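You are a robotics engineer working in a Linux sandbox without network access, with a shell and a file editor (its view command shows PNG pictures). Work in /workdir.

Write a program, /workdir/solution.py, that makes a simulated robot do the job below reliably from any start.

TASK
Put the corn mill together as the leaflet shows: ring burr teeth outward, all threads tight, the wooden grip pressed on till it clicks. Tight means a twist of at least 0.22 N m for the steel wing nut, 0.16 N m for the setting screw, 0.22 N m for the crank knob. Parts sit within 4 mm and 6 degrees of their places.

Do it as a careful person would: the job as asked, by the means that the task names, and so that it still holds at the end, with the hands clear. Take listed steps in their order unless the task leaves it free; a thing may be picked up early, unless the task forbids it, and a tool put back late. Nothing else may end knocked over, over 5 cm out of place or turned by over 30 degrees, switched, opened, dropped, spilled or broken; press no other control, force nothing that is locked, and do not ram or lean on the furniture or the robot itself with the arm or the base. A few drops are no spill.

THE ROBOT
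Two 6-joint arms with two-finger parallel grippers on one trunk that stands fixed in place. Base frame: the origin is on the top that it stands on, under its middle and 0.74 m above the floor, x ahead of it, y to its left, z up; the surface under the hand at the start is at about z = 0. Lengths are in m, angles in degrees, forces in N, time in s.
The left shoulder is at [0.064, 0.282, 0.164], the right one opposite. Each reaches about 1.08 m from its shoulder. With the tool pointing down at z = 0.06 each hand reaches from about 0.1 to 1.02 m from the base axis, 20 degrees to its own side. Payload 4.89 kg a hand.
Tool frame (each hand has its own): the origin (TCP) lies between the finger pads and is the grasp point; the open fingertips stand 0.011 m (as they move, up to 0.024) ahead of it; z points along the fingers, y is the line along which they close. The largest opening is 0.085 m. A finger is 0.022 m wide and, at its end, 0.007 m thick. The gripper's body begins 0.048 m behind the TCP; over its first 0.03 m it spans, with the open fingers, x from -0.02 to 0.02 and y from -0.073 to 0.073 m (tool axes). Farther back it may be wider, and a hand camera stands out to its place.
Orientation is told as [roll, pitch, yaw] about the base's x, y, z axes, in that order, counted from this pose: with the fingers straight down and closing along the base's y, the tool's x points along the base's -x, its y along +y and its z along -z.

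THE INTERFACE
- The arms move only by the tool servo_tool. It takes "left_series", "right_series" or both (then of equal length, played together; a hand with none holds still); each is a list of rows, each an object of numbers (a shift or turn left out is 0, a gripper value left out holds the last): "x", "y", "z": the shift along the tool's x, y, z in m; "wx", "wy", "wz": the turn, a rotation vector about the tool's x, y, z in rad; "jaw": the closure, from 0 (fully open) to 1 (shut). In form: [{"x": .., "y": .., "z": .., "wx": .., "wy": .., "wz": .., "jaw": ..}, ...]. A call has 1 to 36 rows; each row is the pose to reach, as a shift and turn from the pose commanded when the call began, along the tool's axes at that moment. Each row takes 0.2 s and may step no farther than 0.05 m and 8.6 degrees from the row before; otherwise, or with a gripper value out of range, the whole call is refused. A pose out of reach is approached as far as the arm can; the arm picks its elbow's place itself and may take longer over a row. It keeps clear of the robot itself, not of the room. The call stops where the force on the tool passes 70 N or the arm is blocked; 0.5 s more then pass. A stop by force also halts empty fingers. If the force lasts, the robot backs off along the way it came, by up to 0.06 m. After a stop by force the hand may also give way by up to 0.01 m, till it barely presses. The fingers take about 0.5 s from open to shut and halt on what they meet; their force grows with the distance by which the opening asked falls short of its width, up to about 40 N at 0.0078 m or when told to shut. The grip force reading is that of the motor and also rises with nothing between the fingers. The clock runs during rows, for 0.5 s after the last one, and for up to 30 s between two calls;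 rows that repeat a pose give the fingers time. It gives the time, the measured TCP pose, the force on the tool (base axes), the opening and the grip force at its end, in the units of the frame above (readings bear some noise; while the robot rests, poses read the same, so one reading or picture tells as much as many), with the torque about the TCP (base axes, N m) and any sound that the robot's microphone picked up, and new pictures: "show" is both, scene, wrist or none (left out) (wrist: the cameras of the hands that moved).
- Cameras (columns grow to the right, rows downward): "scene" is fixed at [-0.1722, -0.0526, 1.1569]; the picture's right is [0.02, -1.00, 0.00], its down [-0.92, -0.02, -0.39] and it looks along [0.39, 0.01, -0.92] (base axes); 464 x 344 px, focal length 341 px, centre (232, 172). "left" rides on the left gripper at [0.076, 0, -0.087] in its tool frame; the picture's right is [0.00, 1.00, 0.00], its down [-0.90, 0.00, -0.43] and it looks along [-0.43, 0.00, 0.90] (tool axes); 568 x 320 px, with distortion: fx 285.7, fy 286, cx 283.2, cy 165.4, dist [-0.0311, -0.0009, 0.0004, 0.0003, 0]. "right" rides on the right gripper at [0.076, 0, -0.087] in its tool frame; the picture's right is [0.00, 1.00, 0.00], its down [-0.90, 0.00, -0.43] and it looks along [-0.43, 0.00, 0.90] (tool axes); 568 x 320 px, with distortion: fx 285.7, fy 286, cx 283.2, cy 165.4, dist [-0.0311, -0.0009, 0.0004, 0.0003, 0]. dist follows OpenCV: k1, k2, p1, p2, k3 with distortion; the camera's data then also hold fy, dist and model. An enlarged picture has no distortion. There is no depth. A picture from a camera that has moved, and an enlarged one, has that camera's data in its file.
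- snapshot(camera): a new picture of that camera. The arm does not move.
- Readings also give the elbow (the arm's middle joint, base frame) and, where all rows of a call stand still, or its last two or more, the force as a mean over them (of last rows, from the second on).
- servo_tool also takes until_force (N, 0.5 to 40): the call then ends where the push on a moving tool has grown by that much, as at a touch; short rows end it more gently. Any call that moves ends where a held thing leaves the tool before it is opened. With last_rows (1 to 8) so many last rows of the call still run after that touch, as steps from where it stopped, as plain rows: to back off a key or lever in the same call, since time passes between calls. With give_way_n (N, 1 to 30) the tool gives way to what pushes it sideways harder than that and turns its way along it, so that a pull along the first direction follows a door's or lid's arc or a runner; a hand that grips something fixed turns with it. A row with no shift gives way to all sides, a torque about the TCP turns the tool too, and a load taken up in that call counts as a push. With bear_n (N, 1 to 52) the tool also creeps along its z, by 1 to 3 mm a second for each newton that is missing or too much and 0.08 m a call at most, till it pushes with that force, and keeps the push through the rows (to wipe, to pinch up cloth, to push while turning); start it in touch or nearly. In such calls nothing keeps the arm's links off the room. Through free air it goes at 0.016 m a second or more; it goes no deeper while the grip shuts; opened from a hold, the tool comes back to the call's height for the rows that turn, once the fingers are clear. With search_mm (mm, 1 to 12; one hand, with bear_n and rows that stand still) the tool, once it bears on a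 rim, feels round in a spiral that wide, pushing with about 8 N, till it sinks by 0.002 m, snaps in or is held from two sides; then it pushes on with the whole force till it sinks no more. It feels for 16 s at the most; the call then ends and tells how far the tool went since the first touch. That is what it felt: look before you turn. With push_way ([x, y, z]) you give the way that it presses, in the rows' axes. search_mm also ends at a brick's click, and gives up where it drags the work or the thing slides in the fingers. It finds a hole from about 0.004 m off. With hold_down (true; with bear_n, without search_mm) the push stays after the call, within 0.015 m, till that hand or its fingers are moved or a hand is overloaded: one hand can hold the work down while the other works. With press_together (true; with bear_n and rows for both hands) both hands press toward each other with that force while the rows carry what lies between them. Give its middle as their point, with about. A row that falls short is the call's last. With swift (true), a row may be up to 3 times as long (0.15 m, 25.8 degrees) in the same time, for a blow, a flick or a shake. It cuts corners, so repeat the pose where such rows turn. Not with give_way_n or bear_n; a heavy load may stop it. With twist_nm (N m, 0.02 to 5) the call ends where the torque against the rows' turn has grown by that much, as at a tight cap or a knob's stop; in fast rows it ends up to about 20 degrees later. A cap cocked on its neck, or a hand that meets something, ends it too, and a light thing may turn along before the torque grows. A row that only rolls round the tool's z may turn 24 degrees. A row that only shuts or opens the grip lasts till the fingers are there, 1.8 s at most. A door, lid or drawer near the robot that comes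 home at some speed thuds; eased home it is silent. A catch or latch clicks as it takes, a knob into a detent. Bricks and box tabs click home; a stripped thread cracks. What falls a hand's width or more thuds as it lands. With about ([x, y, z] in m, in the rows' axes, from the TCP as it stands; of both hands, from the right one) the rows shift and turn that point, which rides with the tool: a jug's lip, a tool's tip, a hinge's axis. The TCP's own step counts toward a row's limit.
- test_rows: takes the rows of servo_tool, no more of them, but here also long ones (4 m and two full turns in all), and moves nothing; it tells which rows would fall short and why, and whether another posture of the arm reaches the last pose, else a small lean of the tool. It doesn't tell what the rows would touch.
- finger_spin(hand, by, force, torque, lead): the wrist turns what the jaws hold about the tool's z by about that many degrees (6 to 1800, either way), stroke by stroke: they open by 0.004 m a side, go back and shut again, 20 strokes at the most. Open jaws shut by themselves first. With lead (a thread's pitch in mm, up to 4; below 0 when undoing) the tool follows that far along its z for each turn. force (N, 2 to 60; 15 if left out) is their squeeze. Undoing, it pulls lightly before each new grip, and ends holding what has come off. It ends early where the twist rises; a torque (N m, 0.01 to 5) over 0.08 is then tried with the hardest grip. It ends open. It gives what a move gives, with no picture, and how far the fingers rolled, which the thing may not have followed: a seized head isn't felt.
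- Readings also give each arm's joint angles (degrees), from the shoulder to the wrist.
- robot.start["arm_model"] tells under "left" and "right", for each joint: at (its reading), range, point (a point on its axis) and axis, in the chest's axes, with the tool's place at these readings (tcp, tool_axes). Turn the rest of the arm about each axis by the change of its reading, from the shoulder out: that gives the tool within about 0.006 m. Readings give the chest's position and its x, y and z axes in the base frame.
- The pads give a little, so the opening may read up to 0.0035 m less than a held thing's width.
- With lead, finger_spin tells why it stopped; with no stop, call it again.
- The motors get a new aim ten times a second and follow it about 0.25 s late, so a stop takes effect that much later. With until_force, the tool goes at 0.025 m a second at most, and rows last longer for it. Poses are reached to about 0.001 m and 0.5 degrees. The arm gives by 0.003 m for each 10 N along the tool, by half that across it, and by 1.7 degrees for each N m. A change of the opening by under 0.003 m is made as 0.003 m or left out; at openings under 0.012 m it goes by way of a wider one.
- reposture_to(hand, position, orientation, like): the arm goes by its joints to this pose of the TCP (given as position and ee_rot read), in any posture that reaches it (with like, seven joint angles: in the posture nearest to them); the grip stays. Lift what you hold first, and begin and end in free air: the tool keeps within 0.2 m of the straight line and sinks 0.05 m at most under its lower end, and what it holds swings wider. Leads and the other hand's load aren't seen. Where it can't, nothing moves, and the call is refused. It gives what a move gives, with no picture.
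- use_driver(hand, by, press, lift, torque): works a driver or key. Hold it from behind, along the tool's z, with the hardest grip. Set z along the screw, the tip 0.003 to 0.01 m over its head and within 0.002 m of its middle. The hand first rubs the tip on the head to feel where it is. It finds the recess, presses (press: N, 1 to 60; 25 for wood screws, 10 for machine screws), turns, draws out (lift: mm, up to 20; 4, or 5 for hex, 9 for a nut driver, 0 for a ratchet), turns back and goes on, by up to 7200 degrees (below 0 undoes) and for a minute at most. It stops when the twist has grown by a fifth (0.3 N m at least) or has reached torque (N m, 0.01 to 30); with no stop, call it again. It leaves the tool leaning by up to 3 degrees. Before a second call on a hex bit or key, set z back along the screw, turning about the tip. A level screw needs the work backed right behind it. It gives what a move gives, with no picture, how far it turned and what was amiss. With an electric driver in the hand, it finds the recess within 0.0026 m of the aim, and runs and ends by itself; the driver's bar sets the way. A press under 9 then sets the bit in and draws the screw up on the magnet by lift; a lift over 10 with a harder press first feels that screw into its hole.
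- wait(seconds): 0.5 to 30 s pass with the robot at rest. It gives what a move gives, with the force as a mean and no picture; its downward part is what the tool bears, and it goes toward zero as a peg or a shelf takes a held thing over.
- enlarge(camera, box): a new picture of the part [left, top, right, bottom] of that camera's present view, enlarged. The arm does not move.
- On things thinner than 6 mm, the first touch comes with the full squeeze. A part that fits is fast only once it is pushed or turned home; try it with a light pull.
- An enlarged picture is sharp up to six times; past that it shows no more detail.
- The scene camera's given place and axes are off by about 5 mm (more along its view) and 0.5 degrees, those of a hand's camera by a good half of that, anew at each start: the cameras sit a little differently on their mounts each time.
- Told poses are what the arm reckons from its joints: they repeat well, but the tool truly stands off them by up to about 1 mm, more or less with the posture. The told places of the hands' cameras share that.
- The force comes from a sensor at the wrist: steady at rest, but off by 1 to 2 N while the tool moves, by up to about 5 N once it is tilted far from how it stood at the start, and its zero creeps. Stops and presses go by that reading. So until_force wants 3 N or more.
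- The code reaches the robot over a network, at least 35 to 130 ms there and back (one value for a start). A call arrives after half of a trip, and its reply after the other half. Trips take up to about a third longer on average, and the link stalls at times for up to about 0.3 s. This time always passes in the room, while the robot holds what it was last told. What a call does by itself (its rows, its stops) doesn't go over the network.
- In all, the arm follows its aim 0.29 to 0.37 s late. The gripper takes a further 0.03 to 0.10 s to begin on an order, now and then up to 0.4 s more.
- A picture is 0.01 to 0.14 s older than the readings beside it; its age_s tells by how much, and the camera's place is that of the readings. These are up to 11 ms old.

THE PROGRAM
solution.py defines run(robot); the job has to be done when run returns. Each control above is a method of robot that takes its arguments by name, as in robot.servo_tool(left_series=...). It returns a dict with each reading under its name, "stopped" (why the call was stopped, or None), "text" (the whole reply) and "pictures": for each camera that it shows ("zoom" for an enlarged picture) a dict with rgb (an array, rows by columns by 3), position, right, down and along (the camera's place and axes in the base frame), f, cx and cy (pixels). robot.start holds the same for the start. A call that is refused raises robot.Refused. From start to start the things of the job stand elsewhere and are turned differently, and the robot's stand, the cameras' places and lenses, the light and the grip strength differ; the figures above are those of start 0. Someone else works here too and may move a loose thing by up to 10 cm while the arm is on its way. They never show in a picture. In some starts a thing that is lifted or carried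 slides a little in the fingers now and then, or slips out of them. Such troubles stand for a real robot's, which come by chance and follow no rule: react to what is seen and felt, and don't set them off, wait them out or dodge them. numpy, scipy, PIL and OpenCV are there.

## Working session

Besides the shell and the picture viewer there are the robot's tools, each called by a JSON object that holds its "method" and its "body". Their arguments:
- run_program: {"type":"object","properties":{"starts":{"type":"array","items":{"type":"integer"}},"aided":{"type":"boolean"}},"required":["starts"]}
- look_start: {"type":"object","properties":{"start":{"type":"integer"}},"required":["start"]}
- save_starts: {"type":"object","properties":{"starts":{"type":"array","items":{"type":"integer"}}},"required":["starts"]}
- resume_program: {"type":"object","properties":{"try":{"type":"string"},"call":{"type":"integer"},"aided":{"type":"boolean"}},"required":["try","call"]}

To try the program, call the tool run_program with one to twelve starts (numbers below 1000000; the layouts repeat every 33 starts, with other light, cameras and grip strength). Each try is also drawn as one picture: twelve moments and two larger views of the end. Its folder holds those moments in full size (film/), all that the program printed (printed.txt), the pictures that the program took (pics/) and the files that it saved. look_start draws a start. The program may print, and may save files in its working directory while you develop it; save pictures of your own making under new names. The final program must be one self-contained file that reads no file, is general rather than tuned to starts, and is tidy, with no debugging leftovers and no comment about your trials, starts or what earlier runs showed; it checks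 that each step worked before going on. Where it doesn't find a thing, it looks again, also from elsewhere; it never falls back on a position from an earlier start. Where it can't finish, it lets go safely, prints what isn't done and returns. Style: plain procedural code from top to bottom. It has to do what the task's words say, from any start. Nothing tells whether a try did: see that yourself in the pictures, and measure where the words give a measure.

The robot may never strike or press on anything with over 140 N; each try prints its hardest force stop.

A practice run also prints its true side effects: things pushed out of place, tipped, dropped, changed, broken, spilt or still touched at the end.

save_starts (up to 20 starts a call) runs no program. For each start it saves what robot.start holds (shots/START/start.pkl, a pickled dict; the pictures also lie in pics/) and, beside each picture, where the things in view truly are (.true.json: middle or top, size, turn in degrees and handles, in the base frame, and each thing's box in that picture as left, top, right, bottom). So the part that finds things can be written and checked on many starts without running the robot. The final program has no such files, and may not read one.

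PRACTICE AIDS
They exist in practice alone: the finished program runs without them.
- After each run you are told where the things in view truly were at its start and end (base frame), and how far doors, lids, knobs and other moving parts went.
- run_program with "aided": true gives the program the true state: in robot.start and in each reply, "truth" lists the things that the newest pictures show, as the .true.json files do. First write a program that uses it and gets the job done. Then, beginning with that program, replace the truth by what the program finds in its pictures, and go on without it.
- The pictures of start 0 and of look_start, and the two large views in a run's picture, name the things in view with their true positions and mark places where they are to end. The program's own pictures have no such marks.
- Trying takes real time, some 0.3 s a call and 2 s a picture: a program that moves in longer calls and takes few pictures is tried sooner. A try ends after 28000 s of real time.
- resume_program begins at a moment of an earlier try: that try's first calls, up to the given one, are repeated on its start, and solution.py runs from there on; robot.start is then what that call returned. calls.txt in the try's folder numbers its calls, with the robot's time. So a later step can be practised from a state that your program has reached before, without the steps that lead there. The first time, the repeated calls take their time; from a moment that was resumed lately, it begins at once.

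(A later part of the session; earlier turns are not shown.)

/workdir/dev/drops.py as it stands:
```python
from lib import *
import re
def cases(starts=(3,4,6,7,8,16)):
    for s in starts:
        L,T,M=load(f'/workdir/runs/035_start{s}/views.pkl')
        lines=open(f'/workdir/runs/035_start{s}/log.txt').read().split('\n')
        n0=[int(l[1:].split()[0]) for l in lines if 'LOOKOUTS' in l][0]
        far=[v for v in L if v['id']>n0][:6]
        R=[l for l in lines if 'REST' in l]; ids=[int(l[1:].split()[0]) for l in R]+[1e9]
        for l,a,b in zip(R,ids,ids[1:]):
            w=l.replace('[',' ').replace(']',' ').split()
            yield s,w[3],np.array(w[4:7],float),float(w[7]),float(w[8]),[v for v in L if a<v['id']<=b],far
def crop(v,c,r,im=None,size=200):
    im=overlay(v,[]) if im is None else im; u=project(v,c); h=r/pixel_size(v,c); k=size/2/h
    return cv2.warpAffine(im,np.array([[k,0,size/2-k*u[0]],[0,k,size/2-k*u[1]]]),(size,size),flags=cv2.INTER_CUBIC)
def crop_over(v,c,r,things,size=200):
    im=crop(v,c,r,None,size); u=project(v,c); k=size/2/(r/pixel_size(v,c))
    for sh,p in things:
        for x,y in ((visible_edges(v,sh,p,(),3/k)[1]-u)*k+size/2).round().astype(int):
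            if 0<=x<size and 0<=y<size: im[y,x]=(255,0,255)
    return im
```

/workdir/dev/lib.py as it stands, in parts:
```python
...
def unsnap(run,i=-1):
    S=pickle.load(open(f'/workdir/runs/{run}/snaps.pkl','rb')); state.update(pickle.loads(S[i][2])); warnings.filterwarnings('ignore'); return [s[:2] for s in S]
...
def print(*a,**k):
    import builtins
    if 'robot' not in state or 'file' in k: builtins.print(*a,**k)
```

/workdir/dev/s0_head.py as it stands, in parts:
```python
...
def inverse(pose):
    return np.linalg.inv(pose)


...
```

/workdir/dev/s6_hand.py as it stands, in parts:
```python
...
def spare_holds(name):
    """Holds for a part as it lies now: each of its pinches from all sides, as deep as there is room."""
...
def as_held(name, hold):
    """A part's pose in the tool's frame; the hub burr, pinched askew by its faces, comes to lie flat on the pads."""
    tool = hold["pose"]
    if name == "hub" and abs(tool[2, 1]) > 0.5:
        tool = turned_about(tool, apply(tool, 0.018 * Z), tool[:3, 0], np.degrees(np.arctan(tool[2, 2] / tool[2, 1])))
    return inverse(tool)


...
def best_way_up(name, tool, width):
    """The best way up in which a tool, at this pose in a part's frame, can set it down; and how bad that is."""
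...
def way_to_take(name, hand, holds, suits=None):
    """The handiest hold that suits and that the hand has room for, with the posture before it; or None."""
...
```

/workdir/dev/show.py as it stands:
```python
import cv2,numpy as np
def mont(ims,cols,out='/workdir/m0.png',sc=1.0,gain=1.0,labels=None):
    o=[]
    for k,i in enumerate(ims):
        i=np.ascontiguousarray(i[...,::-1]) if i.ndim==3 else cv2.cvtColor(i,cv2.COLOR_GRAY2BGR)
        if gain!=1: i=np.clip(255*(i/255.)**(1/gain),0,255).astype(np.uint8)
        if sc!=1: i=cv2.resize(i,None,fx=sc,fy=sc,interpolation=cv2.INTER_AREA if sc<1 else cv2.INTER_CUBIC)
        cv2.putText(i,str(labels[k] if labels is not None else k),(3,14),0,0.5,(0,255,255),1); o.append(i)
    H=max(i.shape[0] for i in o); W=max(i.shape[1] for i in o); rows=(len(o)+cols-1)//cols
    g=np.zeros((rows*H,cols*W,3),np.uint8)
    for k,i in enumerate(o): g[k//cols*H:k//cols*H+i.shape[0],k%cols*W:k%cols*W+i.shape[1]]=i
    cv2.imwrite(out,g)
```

```bash
cd /workdir; ./lg 036_start19 "DONE crank" | head -40 | cut -c1-200;  ./lg 036_start19 "DONE auger" | head -24 | cut -c1-200
```

```text
577 DONE crank [2. 0.4] wall 1213 cpu 62 MB 323 robot 1281
582 close knob (-0.21 0.13 -0.03 | 0.08 -0.07 0.47) 0.65 [ 28.8 23.8 0. 99.4 116.4 79.8 -124.8]
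589 closed knob left 0.0324 0.0325 (-0.09 0.13 -0.15 | -0.22 0.15 -0.24) [ 0.3 0.8 -0.7] tool [-0.19 -0.1 -0.98]
595 truth knob [ 1.3 1.9 -198.7] -177.0 90
595 load knob (-0.38 -0.64 0.77 | 0.57 -0.74 -0.61) 0.7 at (-1.53 0.44 -189.48 | -171.96 -51.49 1.75)
601 truth knob [ 2.3 1.6 -170.6] -175.0 89
601 load knob (0.13 0.37 -0.80 | -0.09 0.61 -0.14) 0.71 at (-0.62 -0.57 -160.15 | -172.63 -50.40 -0.99)
602 push (0.19 0.46 5.61 | 0.14 -0.01 -29.96) [-1.7 -0.7 3.5]
606 see knob (-0.42 -0.21 -145.23 | 172.48 50.16 1.08) 0.69
606 truth knob [ 2.2 1.5 -155.6] -176.0 90
613 TROUBLE the right hand has met something wall 1270 cpu 65 MB 323 robot 1359
621 see knob (0.12 -0.26 -145.19 | -172.73 -49.34 0.75) 0.71
621 truth knob [ 2.2 1.5 -155.6] -176.0 90
623 see knob (0.13 -0.26 -145.22 | -172.68 -49.40 0.75) 0.71
623 truth knob [ 2.2 1.5 -155.6] -176.0 90
630 TROUBLE the right hand has met something wall 1292 cpu 68 MB 323 robot 1388
636 see knob (0.08 -0.24 -145.17 | -172.71 -49.41 0.83) 0.71
636 truth knob [ 2.2 1.5 -155.6] -176.0 90
638 see knob (0.12 -0.23 -145.20 | -172.72 -49.40 0.76) 0.71
638 truth knob [ 2.2 1.5 -155.6] -176.0 90
645 TROUBLE the right hand has met something wall 1314 cpu 71 MB 323 robot 1414
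651 see knob (0.09 -0.26 -145.20 | -172.66 -49.40 0.84) 0.71
651 truth knob [ 2.2 1.5 -155.6] -176.0 90
653 see knob (0.10 -0.26 -145.20 | -172.65 -49.46 0.79) 0.71
653 truth knob [ 2.2 1.5 -155.6] -176.0 90
660 TROUBLE the right hand has met something wall 1334 cpu 74 MB 323 robot 1440
666 see knob (0.12 -0.24 -145.20 | -172.65 -49.45 0.79) 0.71
666 truth knob [ 2.2 1.5 -155.6] -176.0 90
668 see knob (0.11 -0.22 -145.19 | -172.71 -49.39 0.81) 0.71
668 truth knob [ 2.2 1.5 -155.6] -176.0 90
675 TROUBLE the right hand has met something wall 1354 cpu 77 MB 323 robot 1466
681 see knob (0.11 -0.24 -145.20 | -172.63 -49.48 0.78) 0.7
681 truth knob [ 2.2 1.5 -155.6] -176.0 90
683 see knob (0.11 -0.24 -145.20 | -172.60 -49.48 0.75) 0.7
683 truth knob [ 2.2 1.5 -155.6] -176.0 90
690 TROUBLE the right hand has met something wall 1375 cpu 80 MB 323 robot 1492
696 see knob (0.11 -0.23 -145.21 | -172.61 -49.56 0.80) 0.71
696 truth knob [ 2.2 1.5 -155.6] -176.0 90
698 see knob (0.13 -0.23 -145.18 | -172.54 -49.36 0.89) 0.71
698 truth knob [ 2.2 1.5 -155.6] -176.0 90
145 DONE auger [0.7 0.1] wall 330 cpu 30 MB 323 robot 336
150 close hub (0.31 0.51 0.23 | -0.06 -0.01 0.00) 0.89 [ 3.5 -20.2 0. 144.6 117.6 99.7 -55.8]
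157 closed hub right 0.0297 0.03 (-0.17 -0.78 0.11 | 0.19 0.06 0.10) [ 1.1 0.8 -0.3] tool [-0.1 -0.18 -0.98]
163 truth hub [ 0.9 1.1 114.9] -46.0 84
163 load hub (-0.12 -0.19 -0.32 | 0.10 -0.00 0.00) 0.92 at (-0.54 0.59 100.41 | -8.62 0.36 -177.24)
164 socket (-0.22 -0.43 -0.00 | -0.00 0.00 1.61) 0.77
171 truth hub [ 0.9 0.2 50.9] -60.0 84
171 load hub (-0.35 0.36 0.18 | 0.09 -0.04 0.00) 0.93 at (-0.55 -0.30 36.04 | -8.81 -0.20 -177.46)
172 push (-0.11 -0.72 6.85 | -9.04 -0.18 -178.74) [-7. 0.5 1.2]
176 see hub (-1.11 -0.49 16.60 | -0.19 0.18 -177.73) 0.94
176 truth hub [-1. -0.1 30.8] 5.0 90
176 DONE hub [6.2 0.2] wall 389 cpu 33 MB 323 robot 396
181 close yoke (-0.18 -0.47 -0.34 | -0.32 -0.00 0.17) 0.88 [-31.5 -15.8 0. 143.9 128.4 90.2 -31.8]
188 closed yoke right 0.0281 0.028 (0.19 0.12 -0.18 | 0.10 -0.12 -0.13) [0.5 0.2 0. ] tool [-0. -0. -1.]
190 call 190 servo_tool {} ['stopped in row 6 (right hand): the held thing left the tool; the commanded pose is now the measured one']
190 TROUBLE the yoke has slipped out of the fingers wall 410 cpu 33 MB 323 robot 427
193 candidate yoke 0.79 [ 0.4203 -0.4385 0.0096]
200 made out yoke 0.74 [ 0.421 -0.4385 0.0001] up 0 19 alt (0.54, 178)
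200 truth yoke [0.421, -0.439, 0.01] -82.0 0
202 close yoke (0.28 0.08 0.04 | -0.10 0.02 -0.01) 0.94 [-25. -8.1 0. 139. 130.6 89.6 -33.2]
209 closed yoke right 0.0281 0.028 (0.03 0.07 -0.14 | 0.16 -0.14 0.19) [0. 0.2 0. ] tool [-0. 0.01 -1. ]
216 truth yoke [ -1.2 -0.6 120. ] -143.0 90
216 load yoke (0.29 -0.17 0.01 | 0.19 -0.68 0.07) 0.89 at (-1.13 -0.09 110.79 | -0.95 -0.78 -179.92)
222 truth yoke [ 0.9 -0.5 90. ] -156.0 90
```

View /workdir/runs/036_start5/film.png

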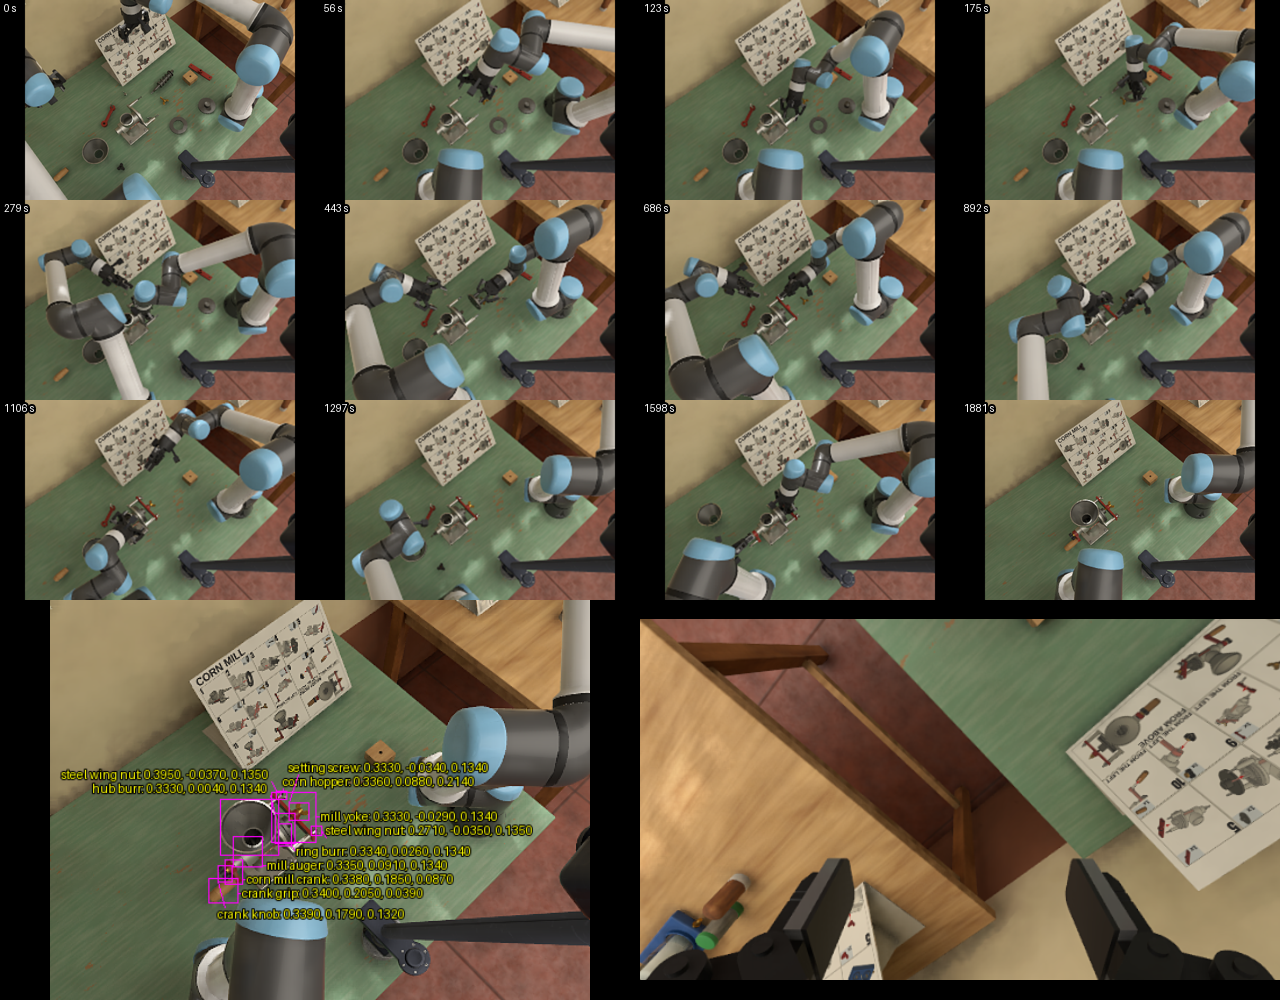

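```bash
cd /workdir; ./lg 036_start7 "DONE screw" "truth (yoke|screw)" | awk '/DONE crank/{exit} {print}' | cut -c1-190 | head -120
```

```text
522 DONE screw [1.9 0.7] wall 1115 cpu 55 MB 320 robot 1137
522 aside hopper left up [ 0. -0.01 1. ] to [0. 0. 1.] 401
526 close hopper (-1.18 -0.77 0.01 | -0.18 0.35 -0.00) 0.93 [ 10.5 3.8 0. 114. 117.5 90.7 -79. ]
533 closed hopper left 0.0048 0.0038 (0.60 0.33 -0.92 | -0.07 -0.02 0.10) [1.8 1. 2. ] tool [-0. -0. -1.]
536 set down hopper [0.5809 0.1804 0.001 ] 0.0009 [-0.7 0.9 -0.1]
538 aside crank left up [0. 0.01 1. ] to [0. 0. 1.] 338
542 close crank (0.61 -1.34 -0.05 | -0.11 -0.08 -0.40) 0.92 [ 68.7 9.7 0. 116.5 125.7 89.9 152.2]
549 closed crank left 0.0099 0.01 (0.13 0.11 -0.21 | 0.09 0.17 -0.31) [ 0.4 0. -0.1] tool [-0. 0. -1.]
555 call 555 servo_tool {} ['heard: thud', 'stopped in row 6 (left hand): the held thing left the tool; the commanded pose is now the measured one']
555 TROUBLE the crank has slipped out of the fingers wall 1172 cpu 57 MB 320 robot 1213
559 candidate crank 0.61 [ 0.4653 -0.0876 0.0159]
566 made out crank 0.5 [ 0.511 -0.0506 0.0157] up 90 -88 alt (0.31, 90)
566 truth crank [0.461, -0.076, 0.015] 60.0 90
566 aside crank right up [ 0.03 -1. -0.01] to [ 0.41 -0.41 0.82] 1076
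569 close crank (-0.61 -0.06 0.02 | 0.12 -0.01 0.12) 0.78 [ 32.1 34. 0. 83.9 91. 104. 155.1]
576 closed crank right 0.0099 0.008 (0.26 -0.10 0.35 | 0.11 -0.03 -0.52) [ 1. -0.9 -1. ] tool [-0.24 -0.44 -0.87]
582 set down crank [0.5727 0.0003 0.0447] -0.0017 [-0.1 -0.8 -2. ]
590 candidate crank 0.64 [0.5498 0.0641 0.0159]
597 made out crank 0.53 [0.5818 0.0146 0.0158] up 90 -89 alt (0.33, 90)
597 truth crank [0.565, 0.067, 0.015] -39.0 90
597 aside crank left up [ 0.02 -1. -0.01] to [ 0.41 -0.41 0.82] 953
601 close crank (0.07 0.03 0.08 | -0.00 0.07 -0.02) 0.78 [ 26.3 33.5 0. 82.6 101.3 93. -12.7]
608 closed crank left 0.0099 0.008 (0.22 -0.07 -0.55 | 0.28 -0.02 0.13) [-0.8 2.1 -0.3] tool [-0.2 0.16 -0.97]
612 set down crank [0.5445 0.0716 0.0449] -0.0007 [-0.9 1.6 -0.3]
618 candidate crank 0.56 [0.5083 0.0264 0.0162]
626 made out crank 0.46 [0.5161 0.0729 0.016 ] up 90 -89 alt (0.28, 91)
626 truth crank [0.496, 0.021, 0.015] 102.0 90
626 aside crank left up [ 0.02 -1. -0. ] to [ 0.41 -0.41 0.82] 967
630 close crank (0.35 0.03 0.41 | -0.04 0.21 -0.04) 0.71 [ 21.2 18.4 0. 113.5 140.3 78.1 124.3]
637 closed crank left 0.0099 0.008 (0.29 -0.25 -0.29 | -0.08 0.20 -0.09) [-0.5 -0.5 1.2] tool [ 0.06 -0.25 -0.97]
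641 set down crank [0.5448 0.0717 0.0458] -0.0006 [-0.4 1.8 -1.6]
647 candidate crank 0.55 [0.5105 0.0231 0.0161]
655 made out crank 0.45 [0.5283 0.0698 0.016 ] up 91 -89 alt (0.28, 90)
655 truth crank [0.503, 0.02, 0.015] 96.0 90
655 aside crank left up [ 0.02 -1. -0.01] to [ 0.41 -0.41 0.82] 985
659 close crank (0.52 0.01 0.14 | -0.02 0.10 -0.00) 0.68 [ 20.7 19.5 0. 111.5 138.5 77.1 117.6]
666 closed crank left 0.0099 0.008 (-0.24 -0.42 -0.33 | 0.37 0.16 0.05) [-0.3 -1. 1. ] tool [ 0.04 -0.26 -0.97]
670 set down crank [0.545 0.0712 0.0457] -0.0006 [-1. 1. -1.7]
676 candidate crank 0.53 [0.5088 0.0252 0.0161]
684 made out crank 0.45 [0.5212 0.0721 0.016 ] up 91 -89 alt (0.3, 90)
684 truth crank [0.499, 0.021, 0.015] 99.0 90
684 aside crank left up [ 0.02 -1. -0.01] to [ 0.41 -0.41 0.82] 976
688 close crank (0.61 0.05 0.14 | -0.01 0.13 -0.03) 0.7 [ 20.9 18.6 0. 113. 140. 77.6 121.4]
695 closed crank left 0.0099 0.008 (-0.47 0.02 0.03 | 0.02 -0.01 0.17) [0.1 0. 0.9] tool [ 0.05 -0.25 -0.97]
699 set down crank [0.5444 0.0718 0.0458] -0.0005 [-0.8 1.5 -1.8]
705 candidate crank 0.55 [0.509 0.0266 0.0161]
713 made out crank 0.45 [0.5235 0.0731 0.0161] up 91 -89 alt (0.28, 90)
713 truth crank [0.5, 0.023, 0.015] 98.0 90
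713 aside crank left up [ 0.02 -1. -0.01] to [ 0.41 -0.41 0.82] 980
717 close crank (1.06 0.04 0.03 | -0.01 0.23 -0.01) 0.65 [ 20.7 18.8 0. 112.6 139.4 77.5 119.6]
724 closed crank left 0.0099 0.008 (-0.46 -0.51 0.25 | -0.16 0.27 -0.16) [-1.1 -0.2 -0.3] tool [ 0.05 -0.25 -0.97]
728 set down crank [0.5454 0.0715 0.046 ] -0.0003 [-0.6 1.2 -1.7]
734 candidate crank 0.54 [0.51 0.0254 0.0161]
742 made out crank 0.45 [0.5197 0.0718 0.016 ] up 90 -89 alt (0.29, 91)
742 truth crank [0.499, 0.02, 0.015] 101.0 90
742 aside crank left up [ 0.02 -1. -0.01] to [ 0.41 -0.41 0.82] 971
746 close crank (0.54 0.02 0.35 | -0.01 0.17 0.01) 0.64 [ 20.9 18.6 0. 112.9 139.8 77.5 122.4]
753 closed crank left 0.0099 0.008 (-0.24 -0.43 -0.11 | 0.32 0.15 0.02) [ 0. -1.2 -0.1] tool [ 0.05 -0.25 -0.97]
757 set down crank [0.5447 0.0711 0.0455] -0.0006 [-0.6 0.6 -1.5]
763 candidate crank 0.57 [0.5101 0.0249 0.0161]
771 made out crank 0.45 [0.5167 0.072 0.0159] up 91 -89 alt (0.3, 90)
771 truth crank [0.497, 0.02, 0.015] 102.0 90
771 aside crank left up [ 0.02 -1. -0.01] to [ 0.41 -0.41 0.82] 968
775 close crank (0.26 0.00 0.16 | -0.02 0.14 -0.04) 0.72 [ 21.3 18.4 0. 113.7 141.1 78.2 124.6]
782 closed crank left 0.0099 0.008 (0.30 0.03 -0.04 | 0.01 -0.10 0.25) [-0.7 0.1 0. ] tool [ 0.07 -0.25 -0.97]
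786 set down crank [0.5451 0.0713 0.0448] -0.0012 [-0.2 1.1 -1.9]
792 candidate crank 0.54 [0.5121 0.0237 0.0161]
800 made out crank 0.45 [0.5158 0.0713 0.016 ] up 90 -89 alt (0.27, 90)
800 truth crank [0.498, 0.019, 0.015] 104.0 90
800 TROUBLE the crank can't be picked up wall 1633 cpu 124 MB 364 robot 1798
800 aside crank left up [ 0.02 -1. -0. ] to [ 0.41 -0.41 0.82] 962
804 close crank (0.48 0.02 0.13 | -0.02 0.19 -0.06) 0.68 [ 21.3 18.3 0. 113.9 141.6 78. 126.1]
811 closed crank left 0.0099 0.008 (0.55 -0.13 -0.21 | -0.05 0.02 0.11) [-0.4 0.1 0.7] tool [ 0.07 -0.25 -0.97]
815 set down crank [0.545 0.0716 0.046 ] -0.0005 [-0.5 1.9 -1.8]
820 candidate crank 0.57 [0.509 0.0253 0.0161]
827 made out crank 0.45 [0.5165 0.0718 0.0161] up 90 -89 alt (0.28, 91)
827 truth crank [0.497, 0.02, 0.015] 102.0 90
827 aside crank left up [ 0.02 -1. 0. ] to [ 0.41 -0.41 0.82] 966
830 close crank (0.44 0.02 0.33 | -0.03 0.22 -0.09) 0.73 [ 21.1 18.5 0. 113.1 139.8 77.6 124.3]
837 closed crank left 0.0099 0.008 (-0.58 -0.37 0.39 | -0.07 0.05 0.13) [-0.4 0.1 0.7] tool [ 0.05 -0.25 -0.97]
841 set down crank [0.5447 0.0715 0.0501] 0.004 [-0.5 1.1 -0.3]
846 candidate crank 0.55 [0.4919 0.0263 0.0161]
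853 made out crank 0.47 [0.5136 0.0732 0.0161] up 91 -89 alt (0.33, 90)
853 truth crank [0.487, 0.025, 0.015] 94.0 90
853 aside crank left up [ 0.03 -1. -0.01] to [ 0.41 -0.41 0.82] 994
856 close crank (0.13 0.01 -0.05 | 0.01 0.05 -0.04) 0.75 [ 20.8 17.9 0. 113.5 138.2 76.8 115.5]
863 closed crank left 0.0099 0.008 (0.07 0.01 -0.34 | 0.40 0.10 0.07) [-1.2 0. 1. ] tool [ 0.03 -0.26 -0.97]
864 call 864 servo_tool {'until_force': 20} ['stopped in row 9 (left hand): the held thing left the tool; the commanded pose is now the measured one']
864 TROUBLE the crank has slipped out of the fingers wall 1755 cpu 142 MB 364 robot 1953
867 candidate crank 0.55 [0.4906 0.0326 0.016 ]
874 made out crank 0.47 [0.5209 0.0782 0.016 ] up 91 -88 alt (0.32, 90)
874 truth crank [0.489, 0.033, 0.015] 88.0 90
874 aside crank left up [ 0.03 -1. -0.01] to [ 0.41 -0.41 0.82] 1001
877 close crank (-0.00 0.00 0.28 | 0.01 0.03 -0.04) 0.71 [ 19.7 18.3 0. 112.4 135.7 76. 107.7]
884 closed crank left 0.0099 0.008 (-0.40 -0.57 0.49 | -0.10 0.00 0.16) [0.5 0. 0.1] tool [-0. -0.26 -0.97]
888 set down crank [0.545 0.0708 0.0446] -0.0013 [-0.4 0.8 -0.8]
893 candidate crank 0.55 [0.5107 0.0246 0.0161]
900 made out crank 0.46 [0.5193 0.0714 0.0159] up 90 -89 alt (0.29, 91)
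900 truth crank [0.499, 0.02, 0.015] 101.0 90
900 aside crank left up [ 0.02 -1. -0.01] to [ 0.41 -0.41 0.82] 969
903 close crank (0.77 0.02 0.38 | -0.02 0.24 -0.00) 0.68 [ 21.2 18.6 0. 113. 140.1 78. 123.4]
910 closed crank left 0.0099 0.008 (-0.02 0.27 0.24 | 0.03 0.16 -0.15) [-0.4 -0.1 -0.5] tool [ 0.06 -0.25 -0.97]
914 set down crank [0.5445 0.0716 0.0459] -0.0006 [-0.7 1.2 -1.6]
919 candidate crank 0.57 [0.5102 0.0252 0.0161]
926 made out crank 0.46 [0.5205 0.0717 0.016 ] up 90 -89 alt (0.29, 91)
926 truth crank [0.499, 0.021, 0.015] 100.0 90
926 aside crank left up [ 0.02 -1. -0.01] to [ 0.41 -0.41 0.82] 972
929 close crank (1.08 0.02 0.23 | -0.04 0.21 -0.02) 0.68 [ 20.9 18.8 0. 112.6 139.4 77.6 122. ]
936 closed crank left 0.0099 0.008 (-0.10 0.01 -0.79 | -0.38 0.28 -0.04) [ 0.2 -0.3 -0.6] tool [ 0.05 -0.25 -0.97]
940 set down crank [0.5445 0.0711 0.0456] -0.0001 [-0.6 1.7 -1.3]
945 candidate crank 0.54 [0.5074 0.0208 0.0161]
952 made out crank 0.43 [0.5295 0.0673 0.016 ] up 90 -89 alt (0.27, 90)
952 truth crank [0.503, 0.019, 0.015] 94.0 90
952 aside crank left up [ 0.02 -1. -0.01] to [ 0.41 -0.41 0.82] 989
955 close crank (0.59 0.03 -0.04 | -0.03 0.14 0.00) 0.69 [ 20.8 19.9 0. 110.5 136.9 76.9 114.9]
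962 closed crank left 0.0099 0.008 (-0.67 0.26 0.29 | 0.23 0.26 0.22) [-0.8 0. 0.1] tool [ 0.02 -0.26 -0.97]
966 set down crank [0.5445 0.0714 0.0453] -0.0006 [-0.5 0.6 -1.2]
971 candidate crank 0.56 [0.5105 0.0245 0.0161]
978 made out crank 0.47 [0.5198 0.0712 0.0159] up 90 -89 alt (0.31, 90)
978 truth crank [0.499, 0.02, 0.015] 101.0 90
```

```bash
cd /workdir; ./lg 036_start7 "1442 " "truth (yoke|screw)" | awk '/DONE crank/{exit} {print}' | cut -c1-170 | tail -32; cd dev; cat t_hold.py; cat > t1.py <<'E'
from lib import *
print(unsnap('036_start7',1))
name='crank'
holds=spare_holds(name)
for hold in holds:
    hold["up"], c = best_way_up(name, inverse(as_held(name, hold)), hold["width"]); hold['c0']=hold['cost']; hold["cost"] += c
for w in sorted({h['width'] for h in holds}):
    hs=[h for h in holds if h['width']==w]
    for hand in HANDS:
        way=way_to_take(name,hand,hs)
        if way: print(w,hand,round(way['cost']),round(way['c0']),way['up'].round(2),way['pose'][:3,1].round(2),way['pose'][:3,2].round(2))
E
python t1.py
```

```text
1442 made out crank 0.46 [0.5175 0.0718 0.0159] up 90 -89 alt (0.31, 90)
1442 truth crank [0.498, 0.02, 0.015] 102.0 90
1442 TROUBLE the crank can't be picked up wall 2922 cpu 338 MB 364 robot 3384
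1442 aside crank left up [ 0.02 -1. 0. ] to [ 0.41 -0.41 0.82] 966
1445 close crank (0.42 0.01 0.30 | -0.04 0.29 -0.01) 0.7 [ 21. 18.5 0. 113.2 140.2 77.5 124.2]
1452 closed crank left 0.0099 0.008 (-0.22 -0.52 -0.27 | -0.02 0.07 0.15) [-0.8 0.1 0.2] tool [ 0.05 -0.25 -0.97]
1454 call 1454 servo_tool {} ['stopped in row 6 (left hand): the held thing left the tool; the commanded pose is now the measured one']
1454 TROUBLE the crank has slipped out of the fingers wall 2940 cpu 338 MB 364 robot 3412
1457 candidate crank 0.55 [0.5244 0.026 0.016 ]
1464 made out crank 0.49 [0.5588 0.071 0.016 ] up 91 -89 alt (0.33, 90)
1464 truth crank [0.522, 0.029, 0.015] 82.0 90
1464 aside crank left up [ 0.02 -1. -0.02] to [-0. -0.57 0.82] 950
1466 close crank (-0.44 -0.03 0.74 | 0.02 -0.06 0.03) 0.77 [ 32.5 26.6 0. 96.3 122.3 91.3 -155.4]
1473 closed crank left 0.0097 0.01 (-0.03 -0.19 0.24 | 0.23 0.02 0.17) [-0.6 -0.2 0.5] tool [ 0. 0.02 -1. ]
1477 set down crank [0.5149 0.0613 0.0209] 0.0117 [-0.7 -0.4 -1.3]
1482 candidate crank 0.82 [0.5413 0.0179 0.0294]
1489 made out crank 0.56 [ 0.502 0.042 -0.0001] up 0 -28 alt None
1489 truth crank [0.541, 0.017, 0.03] 148.0 0
1491 close crank (-0.44 -0.08 0.05 | 0.04 0.19 -0.06) 0.89 [ 27.6 24.2 0. 100.9 125.5 90.3 -4.7]
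1498 closed crank left 0.0161 0.016 (-0.11 -0.04 0.20 | 0.32 0.07 0.16) [-0.7 0.4 0.1] tool [ 0. -0. -1.]
1506 truth crank [ -47.7 1.7 -220.7] 6.0 90
1506 load crank (0.26 0.62 0.83 | -0.64 0.22 0.12) 0.87 at (-2.01 -0.79 -191.18 | 179.11 -4.85 -0.01)
1512 see auger (-0.27 -0.01 -90.27 | -0.26 0.25 -2.32) 0.79
1512 truth auger [ -0.7 0.8 -61.7] -1.0 90
1512 truth crank [ -47.7 2.3 -189.7] 6.0 90
1512 load crank (-0.26 0.13 -0.00 | 0.29 -0.10 -0.13) 0.87 at (-1.42 -0.20 -160.15 | -179.59 3.90 -0.02)
1513 push (-0.21 0.07 -1.87 | -0.13 0.06 0.16) [ 1.2 -4.3 -1.8]
1513 lower -2.4877824261898636 [np.float64(2.4877824261898636)]
1517 see crank (-1.27 -0.08 -124.18 | 179.64 -3.91 0.40) 0.85
1517 truth crank [ -47.7 2.1 -153.7] 1.0 90
from drops import *
import sys,time
unsnap('035_start10')
mill=state['things']['mill']; mill[1,3]=0; lf=shift(0.677,-0.2)
state['held']=dict.fromkeys(HANDS); state['failed holds']=[]; state['fitted']=set()
state['things']={'mill':mill,'leaflet':lf}
for h in HANDS: state['readings'][h+'_joint angles']=rest_of(h); state['readings'][h+'_grip_width']=0.085
import lib
def fake_travel(h,a): state['last']=a
lib.travel=fake_travel; lib.set_down=lambda h,d:None
deg=lambda v:round(np.degrees(np.arccos(np.clip(v,-1,1))))
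for kind in sys.argv[1].split(','):
    n=kind+' 1'*(kind=='nut')
    for m in takewhile(lambda m:m!=n,SEATS): state['things'][m]=seat_of(m); state['fitted'].add(m)
    for w in WAYS_UP[kind]+[(180,0)]*(kind=='ring'):
        out=[]
        for yaw in (10,130,250):
            t0=time.time()
            state['things'][n]=shift(0.42,-0.28*side_of(hand_for(n)))@turn(Z,yaw)@resting(kind,*w)
            H=[{**h,'up':u,'cost':h['cost']+c} for h in spare_holds(n) for u,c in [best_way_up(n,inverse(as_held(n,h)),h['width'])]]; ways=[(h,x) for h in HANDS for x in [way_to_take(n,h,H)] if x]
            direct=way_to_take(n,hand_for(n),all_round(n,HOLDS[kind])+(spare_holds(n) if kind in THREADS else []),lambda hold: best_turn(n, inverse(hold['pose'])) is not None)
            if not ways: out.append(f'NONE({len(H)})'); continue
            h,x=min(ways,key=lambda e:e[1]['cost']); P=state['things'].pop(n)@x['pose']
            state['held'][h]=(n,as_held(n,x))
            try: put_aside(h,x['up']); ok=''
            except Trouble: ok='NOROOM'
            state['held'][h]=None
            out.append(f"{'D%d/%d '%(deg(-direct['pose'][2,2]),direct['width']*1e3) if direct else '-'}{h[0]} w{x['width']*1e3:.0f} pick{deg(-P[2,2])} up{deg(x['up'][2])} put{deg(-x['up']@as_held(n,x)[2,:3])} {ok} {time.time()-t0:.1f}s")
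        print(kind,w,' | '.join(out))
[('the crank has slipped out of the fingers', 555), ("the crank can't be picked up", 800), ('the crank has slipped out of the fingers', 864), ('the crank has slipped out of the fingers', 1017), ("the crank can't be picked up", 1234), ("the crank can't be picked up", 1442), ('the crank has slipped out of the fingers', 1454), ('the grip does not sit in its place', 1701), ('the left arm has no room where it has to go', 1707), ('the left arm has no room where it has to go', 1711), ('the left arm has no room where it has to go', 1715), ('the left arm has no room where it has to go', 1719), ('the left arm has no room where it has to go', 1723), ('the left arm has no room where it has to go', 1727), ('the left arm has no room where it has to go', 1731), ('the left arm has no room where it has to go', 1735), ('the left arm has no room where it has to go', 1739), ('the grip could not be fitted', 1739)]
0.008 left 962 101 [ 0.41 -0.41  0.82] [0. 0. 1.] [-0.28  0.96  0.  ]
0.008 right 988 101 [-0.41 -0.41  0.82] [0. 0. 1.] [0.24 0.97 0.  ]
0.01 left 962 106 [-0.   -0.57  0.82] [-1.  0.  0.] [0. 1. 0.]
0.01 right 1044 106 [-0.   -0.57  0.82] [-1.  0.  0.] [0. 1. 0.]
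```

```bash
cd /workdir; sed -n 1,60p dev/s4_find.py
```

```text
# ---------------------------------------------------------------- finding things on the table

# mean and spread of log red/green, log blue/green and log green, less those of the table
COLOURS = {"steel": ((0.19, 0.16, -0.4), (0.085, 0.16, 2.0)), "table": ((0, 0, 0), (0.06, 0.12, 1.5)),
           "red": ((1.0, 0.08, -0.8), (0.35, 0.2, 1.5)), "wood": ((0.4, -0.17, 0), (0.1, 0.13, 0.8)),
           "brass": ((0.45, -0.7, -0.5), (0.2, 0.3, 1.3)), "paper": ((0.18, 0.13, 0.5), (0.08, 0.12, 0.4))}
COLOURS_OF = {"yoke": ["red"], "crank": ["red"], "block": ["wood"], "grip": ["wood"], "screw": ["brass"],
              "knob": ["steel", "brass"], "leaflet": ["paper", "steel"]}
# the turn about its own z that leaves a thing looking the same (0: any)
PERIOD = {"ring": 0, "hub": 0, "hopper": 0, "grip": 0, "yoke": 180, "nut": 180, "screw": 180,
          "knob": 120, "block": 90, "auger": 90, "crank": 360, "mill": 360, "leaflet": 360}
# the ways up that a thing can rest, the usual one first: the tilt from its z, and the heading from its x
WAYS_UP = {"mill": [(90, 0)], "leaflet": [(0, 0)], "block": [(0, 0)], "ring": [(0, 0), (90, 0)], "auger": [(90, 9)],
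           "hub": [(0, 0), (147, 0), (180, 0)], "yoke": [(0, 0), (104, 0), (180, 0)],
           "nut": [(0, 0), (94, 72), (94, 108), (119, 90), (180, 0)],
           "screw": [(90, 90), (90, 70), (90, 110), (106, 90), (0, 0)],
           "crank": [(0, 0), (90, 89), (90, -89), (156, 180)], "knob": [(0, 0), (56, 0), (90, 0), (180, 0)],
           "grip": [(90, 0)], "hopper": [(0, 0), (64, 0), (180, 0)]}
THINGS = ("mill", "leaflet", "hopper", "yoke", "crank", "block", "grip", "hub", "ring",
          "auger", "screw", "knob", "nut 1", "nut 2")
TABLE = np.array([(-0.1, -0.66), (0.82, 0.68)])


def resting(kind, tilt, toward):
    """The pose of a thing that rests on the table this way up."""
    pose = turn(Y, -tilt) @ turn(Z, -toward)
    return shift(z=AXIS_HEIGHT if kind == "mill" else -apply(pose, outline_of(kind, 2 * MM))[:, 2].min()) @ pose


def middle_of(name, pose):
    points = apply(pose, outline_of(name))
    middle = (points.min(0) + points.max(0)) / 2
    return middle, length(points - middle).max()


def likeness(view, colour):
    """Per pixel, how well it matches a colour (0 to 1)."""
    if colour not in view["maps"]:
        smooth = cv2.GaussianBlur(view["rgb"].astype(np.float32), (0, 0), 1.0)
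        red, green, blue = np.log(smooth + 8).transpose(2, 0, 1)
        tones = np.dstack([red - green, blue - green, green])
        table = tones[..., 0] < np.percentile(tones[..., 0], 10) + 0.06
        mean, spread = COLOURS[colour]
        off = (tones - np.median(tones[table], axis=0) - mean) / spread
        view["maps"][colour] = (1.4 * np.exp(-0.5 * (off ** 2).sum(2)) - 0.1).clip(0, 1).astype(np.float32)
    return view["maps"][colour]


def evidence(view, kind):
    """Per pixel, how much its colour speaks for this kind of thing (-0.5 to 0.5)."""
    colours = COLOURS_OF.get(kind, ["steel"])
    match = np.max([likeness(view, colour) for colour in colours], 0)
    return (match - likeness(view, "table")) / 2 if "steel" in colours else match - 0.5


def placed(names):
    return [(shape_of(name), state["things"][name]) for name in names if name in state["things"]]


def others_than(name, pose=None):
```

```bash
cd /workdir; ./lg 036_start13 "DONE nut 1" "stroke" | awk '/turning screw/{exit} {print}' | cut -c1-170 | awk 'NR<26 || NR>85'; ./lg 036_start18 "DONE auger" | awk '/DONE hub/{exit} {print}' | cut -c1-170 | awk 'NR<16 || NR>28'
```

```text
287 DONE nut 1 [0.5 0.5] wall 585 cpu 41 MB 310 robot 591
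294 close nut 2 (-2.71 1.47 0.03 | -0.24 -0.13 11.91) 0.67 [ 59.3 11.5 0. 116.4 114.3 85.2 -158.2]
301 closed nut 2 right 0.014 0.014 (0.30 0.25 -0.24 | 0.10 -0.07 0.25) [ 1.6 -1.1 2. ] tool [-0.16 -0.19 -0.97]
310 truth nut [ -0.4 60.6 121.3] 180.0 91
310 load nut 2 (1.83 -0.86 0.10 | -1.84 2.70 -6.13) 0.71 at (1.02 60.52 113.32 | 1.51 -1.43 -52.27)
316 truth nut [-1.3 61.2 89.4] 177.0 93
316 load nut 2 (0.68 0.10 -0.66 | 0.09 -1.47 -0.30) 0.72 at (0.49 61.28 80.38 | 0.88 -4.67 -46.36)
317 push (0.97 -0.37 5.72 | 1.36 -4.25 -46.02) [1.2 2.3 0.8]
321 see nut 2 (-0.08 61.61 62.32 | -1.55 -0.80 -44.78) 0.66
321 truth nut [-0.2 61.6 72.4] 179.0 90
321 turning nut 2 12 50
329 twists [0.02 0.03 0.03] [-2.1 -1. 1.2]
357 call 357 servo_tool {} ['stopped in row 2 (right hand): the held thing left the tool; the commanded pose is now the measured one']
361 call 361 servo_tool {'twist_nm': 0.33} ['stopped in row 5 (right hand): the held thing left the tool; the commanded pose is now the measured one']
361 stop 10 1 0.0065
365 twists [0.07 0.08 0.08] [ -5. -18.5 1.2]
365 twist 4 0.05 0.0065
369 twists [0.11 0.11 0.09] [ -4.9 -18.3 1.5]
369 twist 7 0.07 0.0065
373 twists [0.05 0.05 0.04] [ -4.8 -18.4 1.5]
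373 twist 10 0.02 0.0065
377 twists [0.08 0.09 0.07] [ -5.3 -18.3 1.9]
377 twist 13 0.05 0.0065
381 twists [0.11 0.09 0.06] [ -4.9 -18.6 2.2]
381 twist 16 0.06 0.0059
505 twists [0.07 0.03 0.01] [ 1.3 -15.1 0.8]
505 twist 109 0.01 0.0056
509 twists [0.12 0.12 0.1 ] [ 1.6 -14. 1. ]
509 twist 112 0.09 0.0056
513 twists [0.16 0.11 0.07] [ 0.6 -14. 0.6]
513 twist 115 0.08 0.0059
517 twists [0.12 0.15 0.17] [ 1.1 -13.9 1. ]
517 twist 118 0.12 0.0059
521 twists [0.13 0.1 0.12] [ 1.4 -14.2 0.7]
521 twist 121 0.09 0.0059
525 twists [0.12 0.06 0.1 ] [ 1.9 -14. -0.3]
525 twist 124 0.06 0.0059
529 twists [0.12 0.09 0.1 ] [ 1.2 -14.4 0.2]
529 twist 127 0.08 0.0059
533 twists [0.08 0.07 0.08] [ 1.1 -13.9 -5.7]
533 twist 130 0.04 0.0059
537 twists [0.13 0.13 0.11] [ 0.9 -14.3 -5.1]
537 twist 133 0.09 0.0059
541 twists [0.16 0.12 0.15] [ 1.5 -13.9 -5.2]
541 twist 136 0.12 0.0059
545 twists [0.18 0.16 0.14] [ 0.4 -13.8 -5.8]
545 twist 139 0.13 0.0059
549 twists [0.18 0.15 0.16] [ 0.8 -13.5 -5.1]
549 twist 142 0.14 0.0059
553 twists [0.17 0.13 0.14] [ -0.2 -13.9 -10.5]
553 twist 145 0.12 0.0059
557 twists [0.17 0.15 0.15] [ 0.2 -14.1 -10.7]
557 twist 148 0.13 0.0065
563 stop 12 66 0.0056
567 twists [-0.02 0.12 -0.1 ] [-17.9 -18.2 -4.3]
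567 twist 69 -0.03 0.0056
571 twists [0.18 0.21 0.18] [-18.1 -17.7 -3.5]
571 twist 72 0.16 0.0059
575 twists [0.35 0.31 0.28] [-18. -18. 0.5]
575 twist 75 0.29 0.0059
579 twists [0.47 0.4 0.36] [-18.6 -18.1 0.7]
579 twist 78 0.38 0.0059
583 see nut 2 (0.19 61.92 58.48 | 1.65 -1.43 -71.38) 0.73
583 truth nut [-0.2 61.7 66.4] 179.0 90
583 DONE nut 2 [0.3 2. ] wall 1028 cpu 48 MB 310 robot 1008
588 close screw (-1.70 0.00 0.95 | 0.00 4.10 0.01) 0.06 [ 13.7 10.3 0. 135.5 86.3 83.3 3.4]
589 call 589 servo_tool {} ['the left upper arm leant on something, up to 8 N']
591 candidate screw 0.54 [ 0.1576 -0.1981 0.0087]
592 call 592 servo_tool {} ['the left upper arm leant on something, up to 7 N']
600 made out screw 0.63 [ 0.1587 -0.2012 0.0085] up 90 72 alt None
600 truth screw [0.156, -0.203, 0.008] 120.0 90
601 call 601 servo_tool {} ['the left upper arm leant on something, up to 4 N']
603 close screw (0.21 0.14 0.27 | -0.46 -0.20 -0.12) 0.83 [ 29.6 -18.5 0. 143.5 110.4 88.5 -1.1]
610 closed screw right 0.0392 0.04 (-0.27 -0.31 -0.19 | -0.14 0.08 -0.25) [ 0.3 -0.6 0.2] tool [-0.23 -0.1 -0.97]
616 truth screw [ -1.6 -0.6 127. ] -1.0 92
616 load screw (0.61 0.19 -0.17 | 2.25 -0.27 -2.42) 0.75 at (-1.01 -0.57 132.02 | 2.03 -1.52 -77.74)
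622 see yoke (-2.04 -0.06 51.16 | -1.97 -0.08 179.53) 0.91
622 truth yoke [-1.4 -0.1 59. ] -167.0 90
622 truth screw [-1.5 0.1 97.1] -1.0 90
622 load screw (-0.65 -1.25 1.70 | 0.30 -0.05 -0.19) 0.82 at (-2.10 0.26 103.59 | 0.56 -0.45 -75.53)
623 push (-0.33 0.37 10.42 | 0.22 0.37 105.03) [-0.6 0.7 1.6]
627 see screw (-1.41 -0.30 76.96 | 0.46 -0.35 -74.09) 0.83
627 truth screw [-1.5 -0.4 72. ] -1.0 90
166 DONE auger [0.6 0.2] wall 370 cpu 38 MB 328 robot 371
173 close hub (1.36 -1.20 0.08 | -0.01 -0.05 0.00) 0.9 [ 32.3 6.9 0. 134. -58.7 -99.9 -26. ]
180 closed hub right 0.0296 0.03 (0.09 0.71 -0.15 | 0.01 -0.38 -0.07) [-1.5 -0.7 0.9] tool [-0.19 -0.32 -0.93]
185 truth hub [ -2.1 0.3 114.7] 63.0 99
185 load hub (1.54 2.78 -0.61 | 9.89 -6.17 -0.04) 0.92 at (0.72 -1.00 99.51 | 2.50 -12.42 -91.03)
186 socket (0.60 -0.03 -0.01 | 0.00 -0.00 5.63) 0.92
196 truth hub [-1.1 -0.1 51.7] -161.0 90
196 load hub (0.07 0.01 0.32 | -0.25 0.03 -0.00) 0.92 at (-1.46 0.15 36.55 | -0.19 0.57 -91.24)
197 push (-0.02 0.03 9.81 | -0.52 -0.70 -90.40) [-5.6 2.5 -1.7]
199 push (-0.39 1.14 11.34 | 0.17 0.43 -90.42) [-6.9 2.5 -0.5]
201 push (0.70 -0.32 13.01 | -0.00 0.13 -89.46) [-6. 3.4 -0.9]
203 push (0.74 0.86 11.70 | 0.09 0.14 -89.81) [-6. 0.5 -2.2]
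205 push (-0.38 0.13 11.18 | -0.00 -0.07 -90.05) [-5. 0.4 -1.2]
207 push (-0.37 -0.25 12.08 | 0.04 -0.06 -89.92) [-4.6 2. -1.8]
209 push (-0.30 -0.57 12.80 | 0.10 0.08 -89.87) [-5.6 2.2 -1.5]
240 set down hub [ 0.2389 -0.099 0.0004] 0.0 [-0.8 -0.7 -2. ]
245 candidate hub 0.82 [ 0.238 -0.099 0.0135]
252 made out hub 0.84 [ 0.2389 -0.0991 0.0004] up 0 157 alt (0.48, 180)
252 truth hub [0.239, -0.1, 0.015] 178.0 0
255 close hub (-0.31 -0.12 -0.19 | 0.02 -0.06 0.00) 0.89 [ 39.3 -8.1 0. 137.6 129.3 89.8 -140.7]
262 closed hub right 0.03 0.03 (-0.31 0.13 0.47 | -0.10 -0.06 0.01) [-2.3 -1.3 3.7] tool [-0. 0. -1.]
265 call 265 servo_tool {} ['heard: thud', 'stopped in row 18 (right hand): the held thing left the tool; the commanded pose is now the measured one']
265 TROUBLE the hub has slipped out of the fingers wall 572 cpu 42 MB 328 robot 561
268 candidate hub 0.4 [0.4282 0.0628 0.013 ]
276 made out hub 0.8 [0.4276 0.0618 0.008 ] up 10 176 alt (0.59, 170)
276 truth hub [0.43, 0.061, 0.022] -60.0 10
280 close hub (-0.61 -0.02 0.10 | -0.03 0.04 0.00) 0.88 [ 33.1 31.5 0. 84.8 98.4 77.8 -148.9]
287 closed hub right 0.0296 0.03 (-0.02 -0.28 0.12 | 0.22 -0.26 0.12) [-0.9 -1.4 1. ] tool [-0.37 0.01 -0.93]
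293 TROUBLE it found no way there; nothing moved wall 629 cpu 47 MB 328 robot 631
296 set down hub [ 0.2397 -0.1002 0.0002] 0.0001 [-0.6 0.1 -3.4]
301 candidate hub 0.82 [ 0.2389 -0.0999 0.0135]
308 made out hub 0.84 [ 0.2396 -0.1002 0.0003] up 0 174 alt (0.48, 180)
308 truth hub [0.24, -0.101, 0.015] -148.0 0
310 close hub (-0.06 0.07 -0.10 | -0.08 -0.02 -0.00) 0.95 [ 39.1 -8.2 0. 137.8 129.4 89.7 -20.9]
317 closed hub right 0.0296 0.03 (0.35 -0.06 0.08 | -0.03 -0.12 0.00) [-0.2 1.1 -0.4] tool [-0. -0. -1.]
324 truth hub [ -2.1 0.3 114.7] 2.0 89
324 load hub (1.16 1.21 -1.12 | 1.27 -1.11 -0.01) 0.92 at (-1.99 1.17 98.88 | 1.80 0.03 88.73)
325 socket (-0.52 -0.57 0.01 | -0.00 -0.00 27.47) 0.89
332 truth hub [-0.1 -0.1 51.7] 62.0 88
332 load hub (-0.10 -0.86 0.47 | -0.10 -0.09 -0.00) 0.92 at (-0.76 0.50 36.55 | 2.95 0.05 178.89)
333 push (-0.31 -0.22 0.47 | -2.96 -0.09 -179.63) [-5.8 -0.1 -4.3]
337 see hub (-1.35 -0.17 11.02 | 0.05 -0.69 179.01) 0.91
337 truth hub [-1.1 -1.3 25.7] -3.0 90
```

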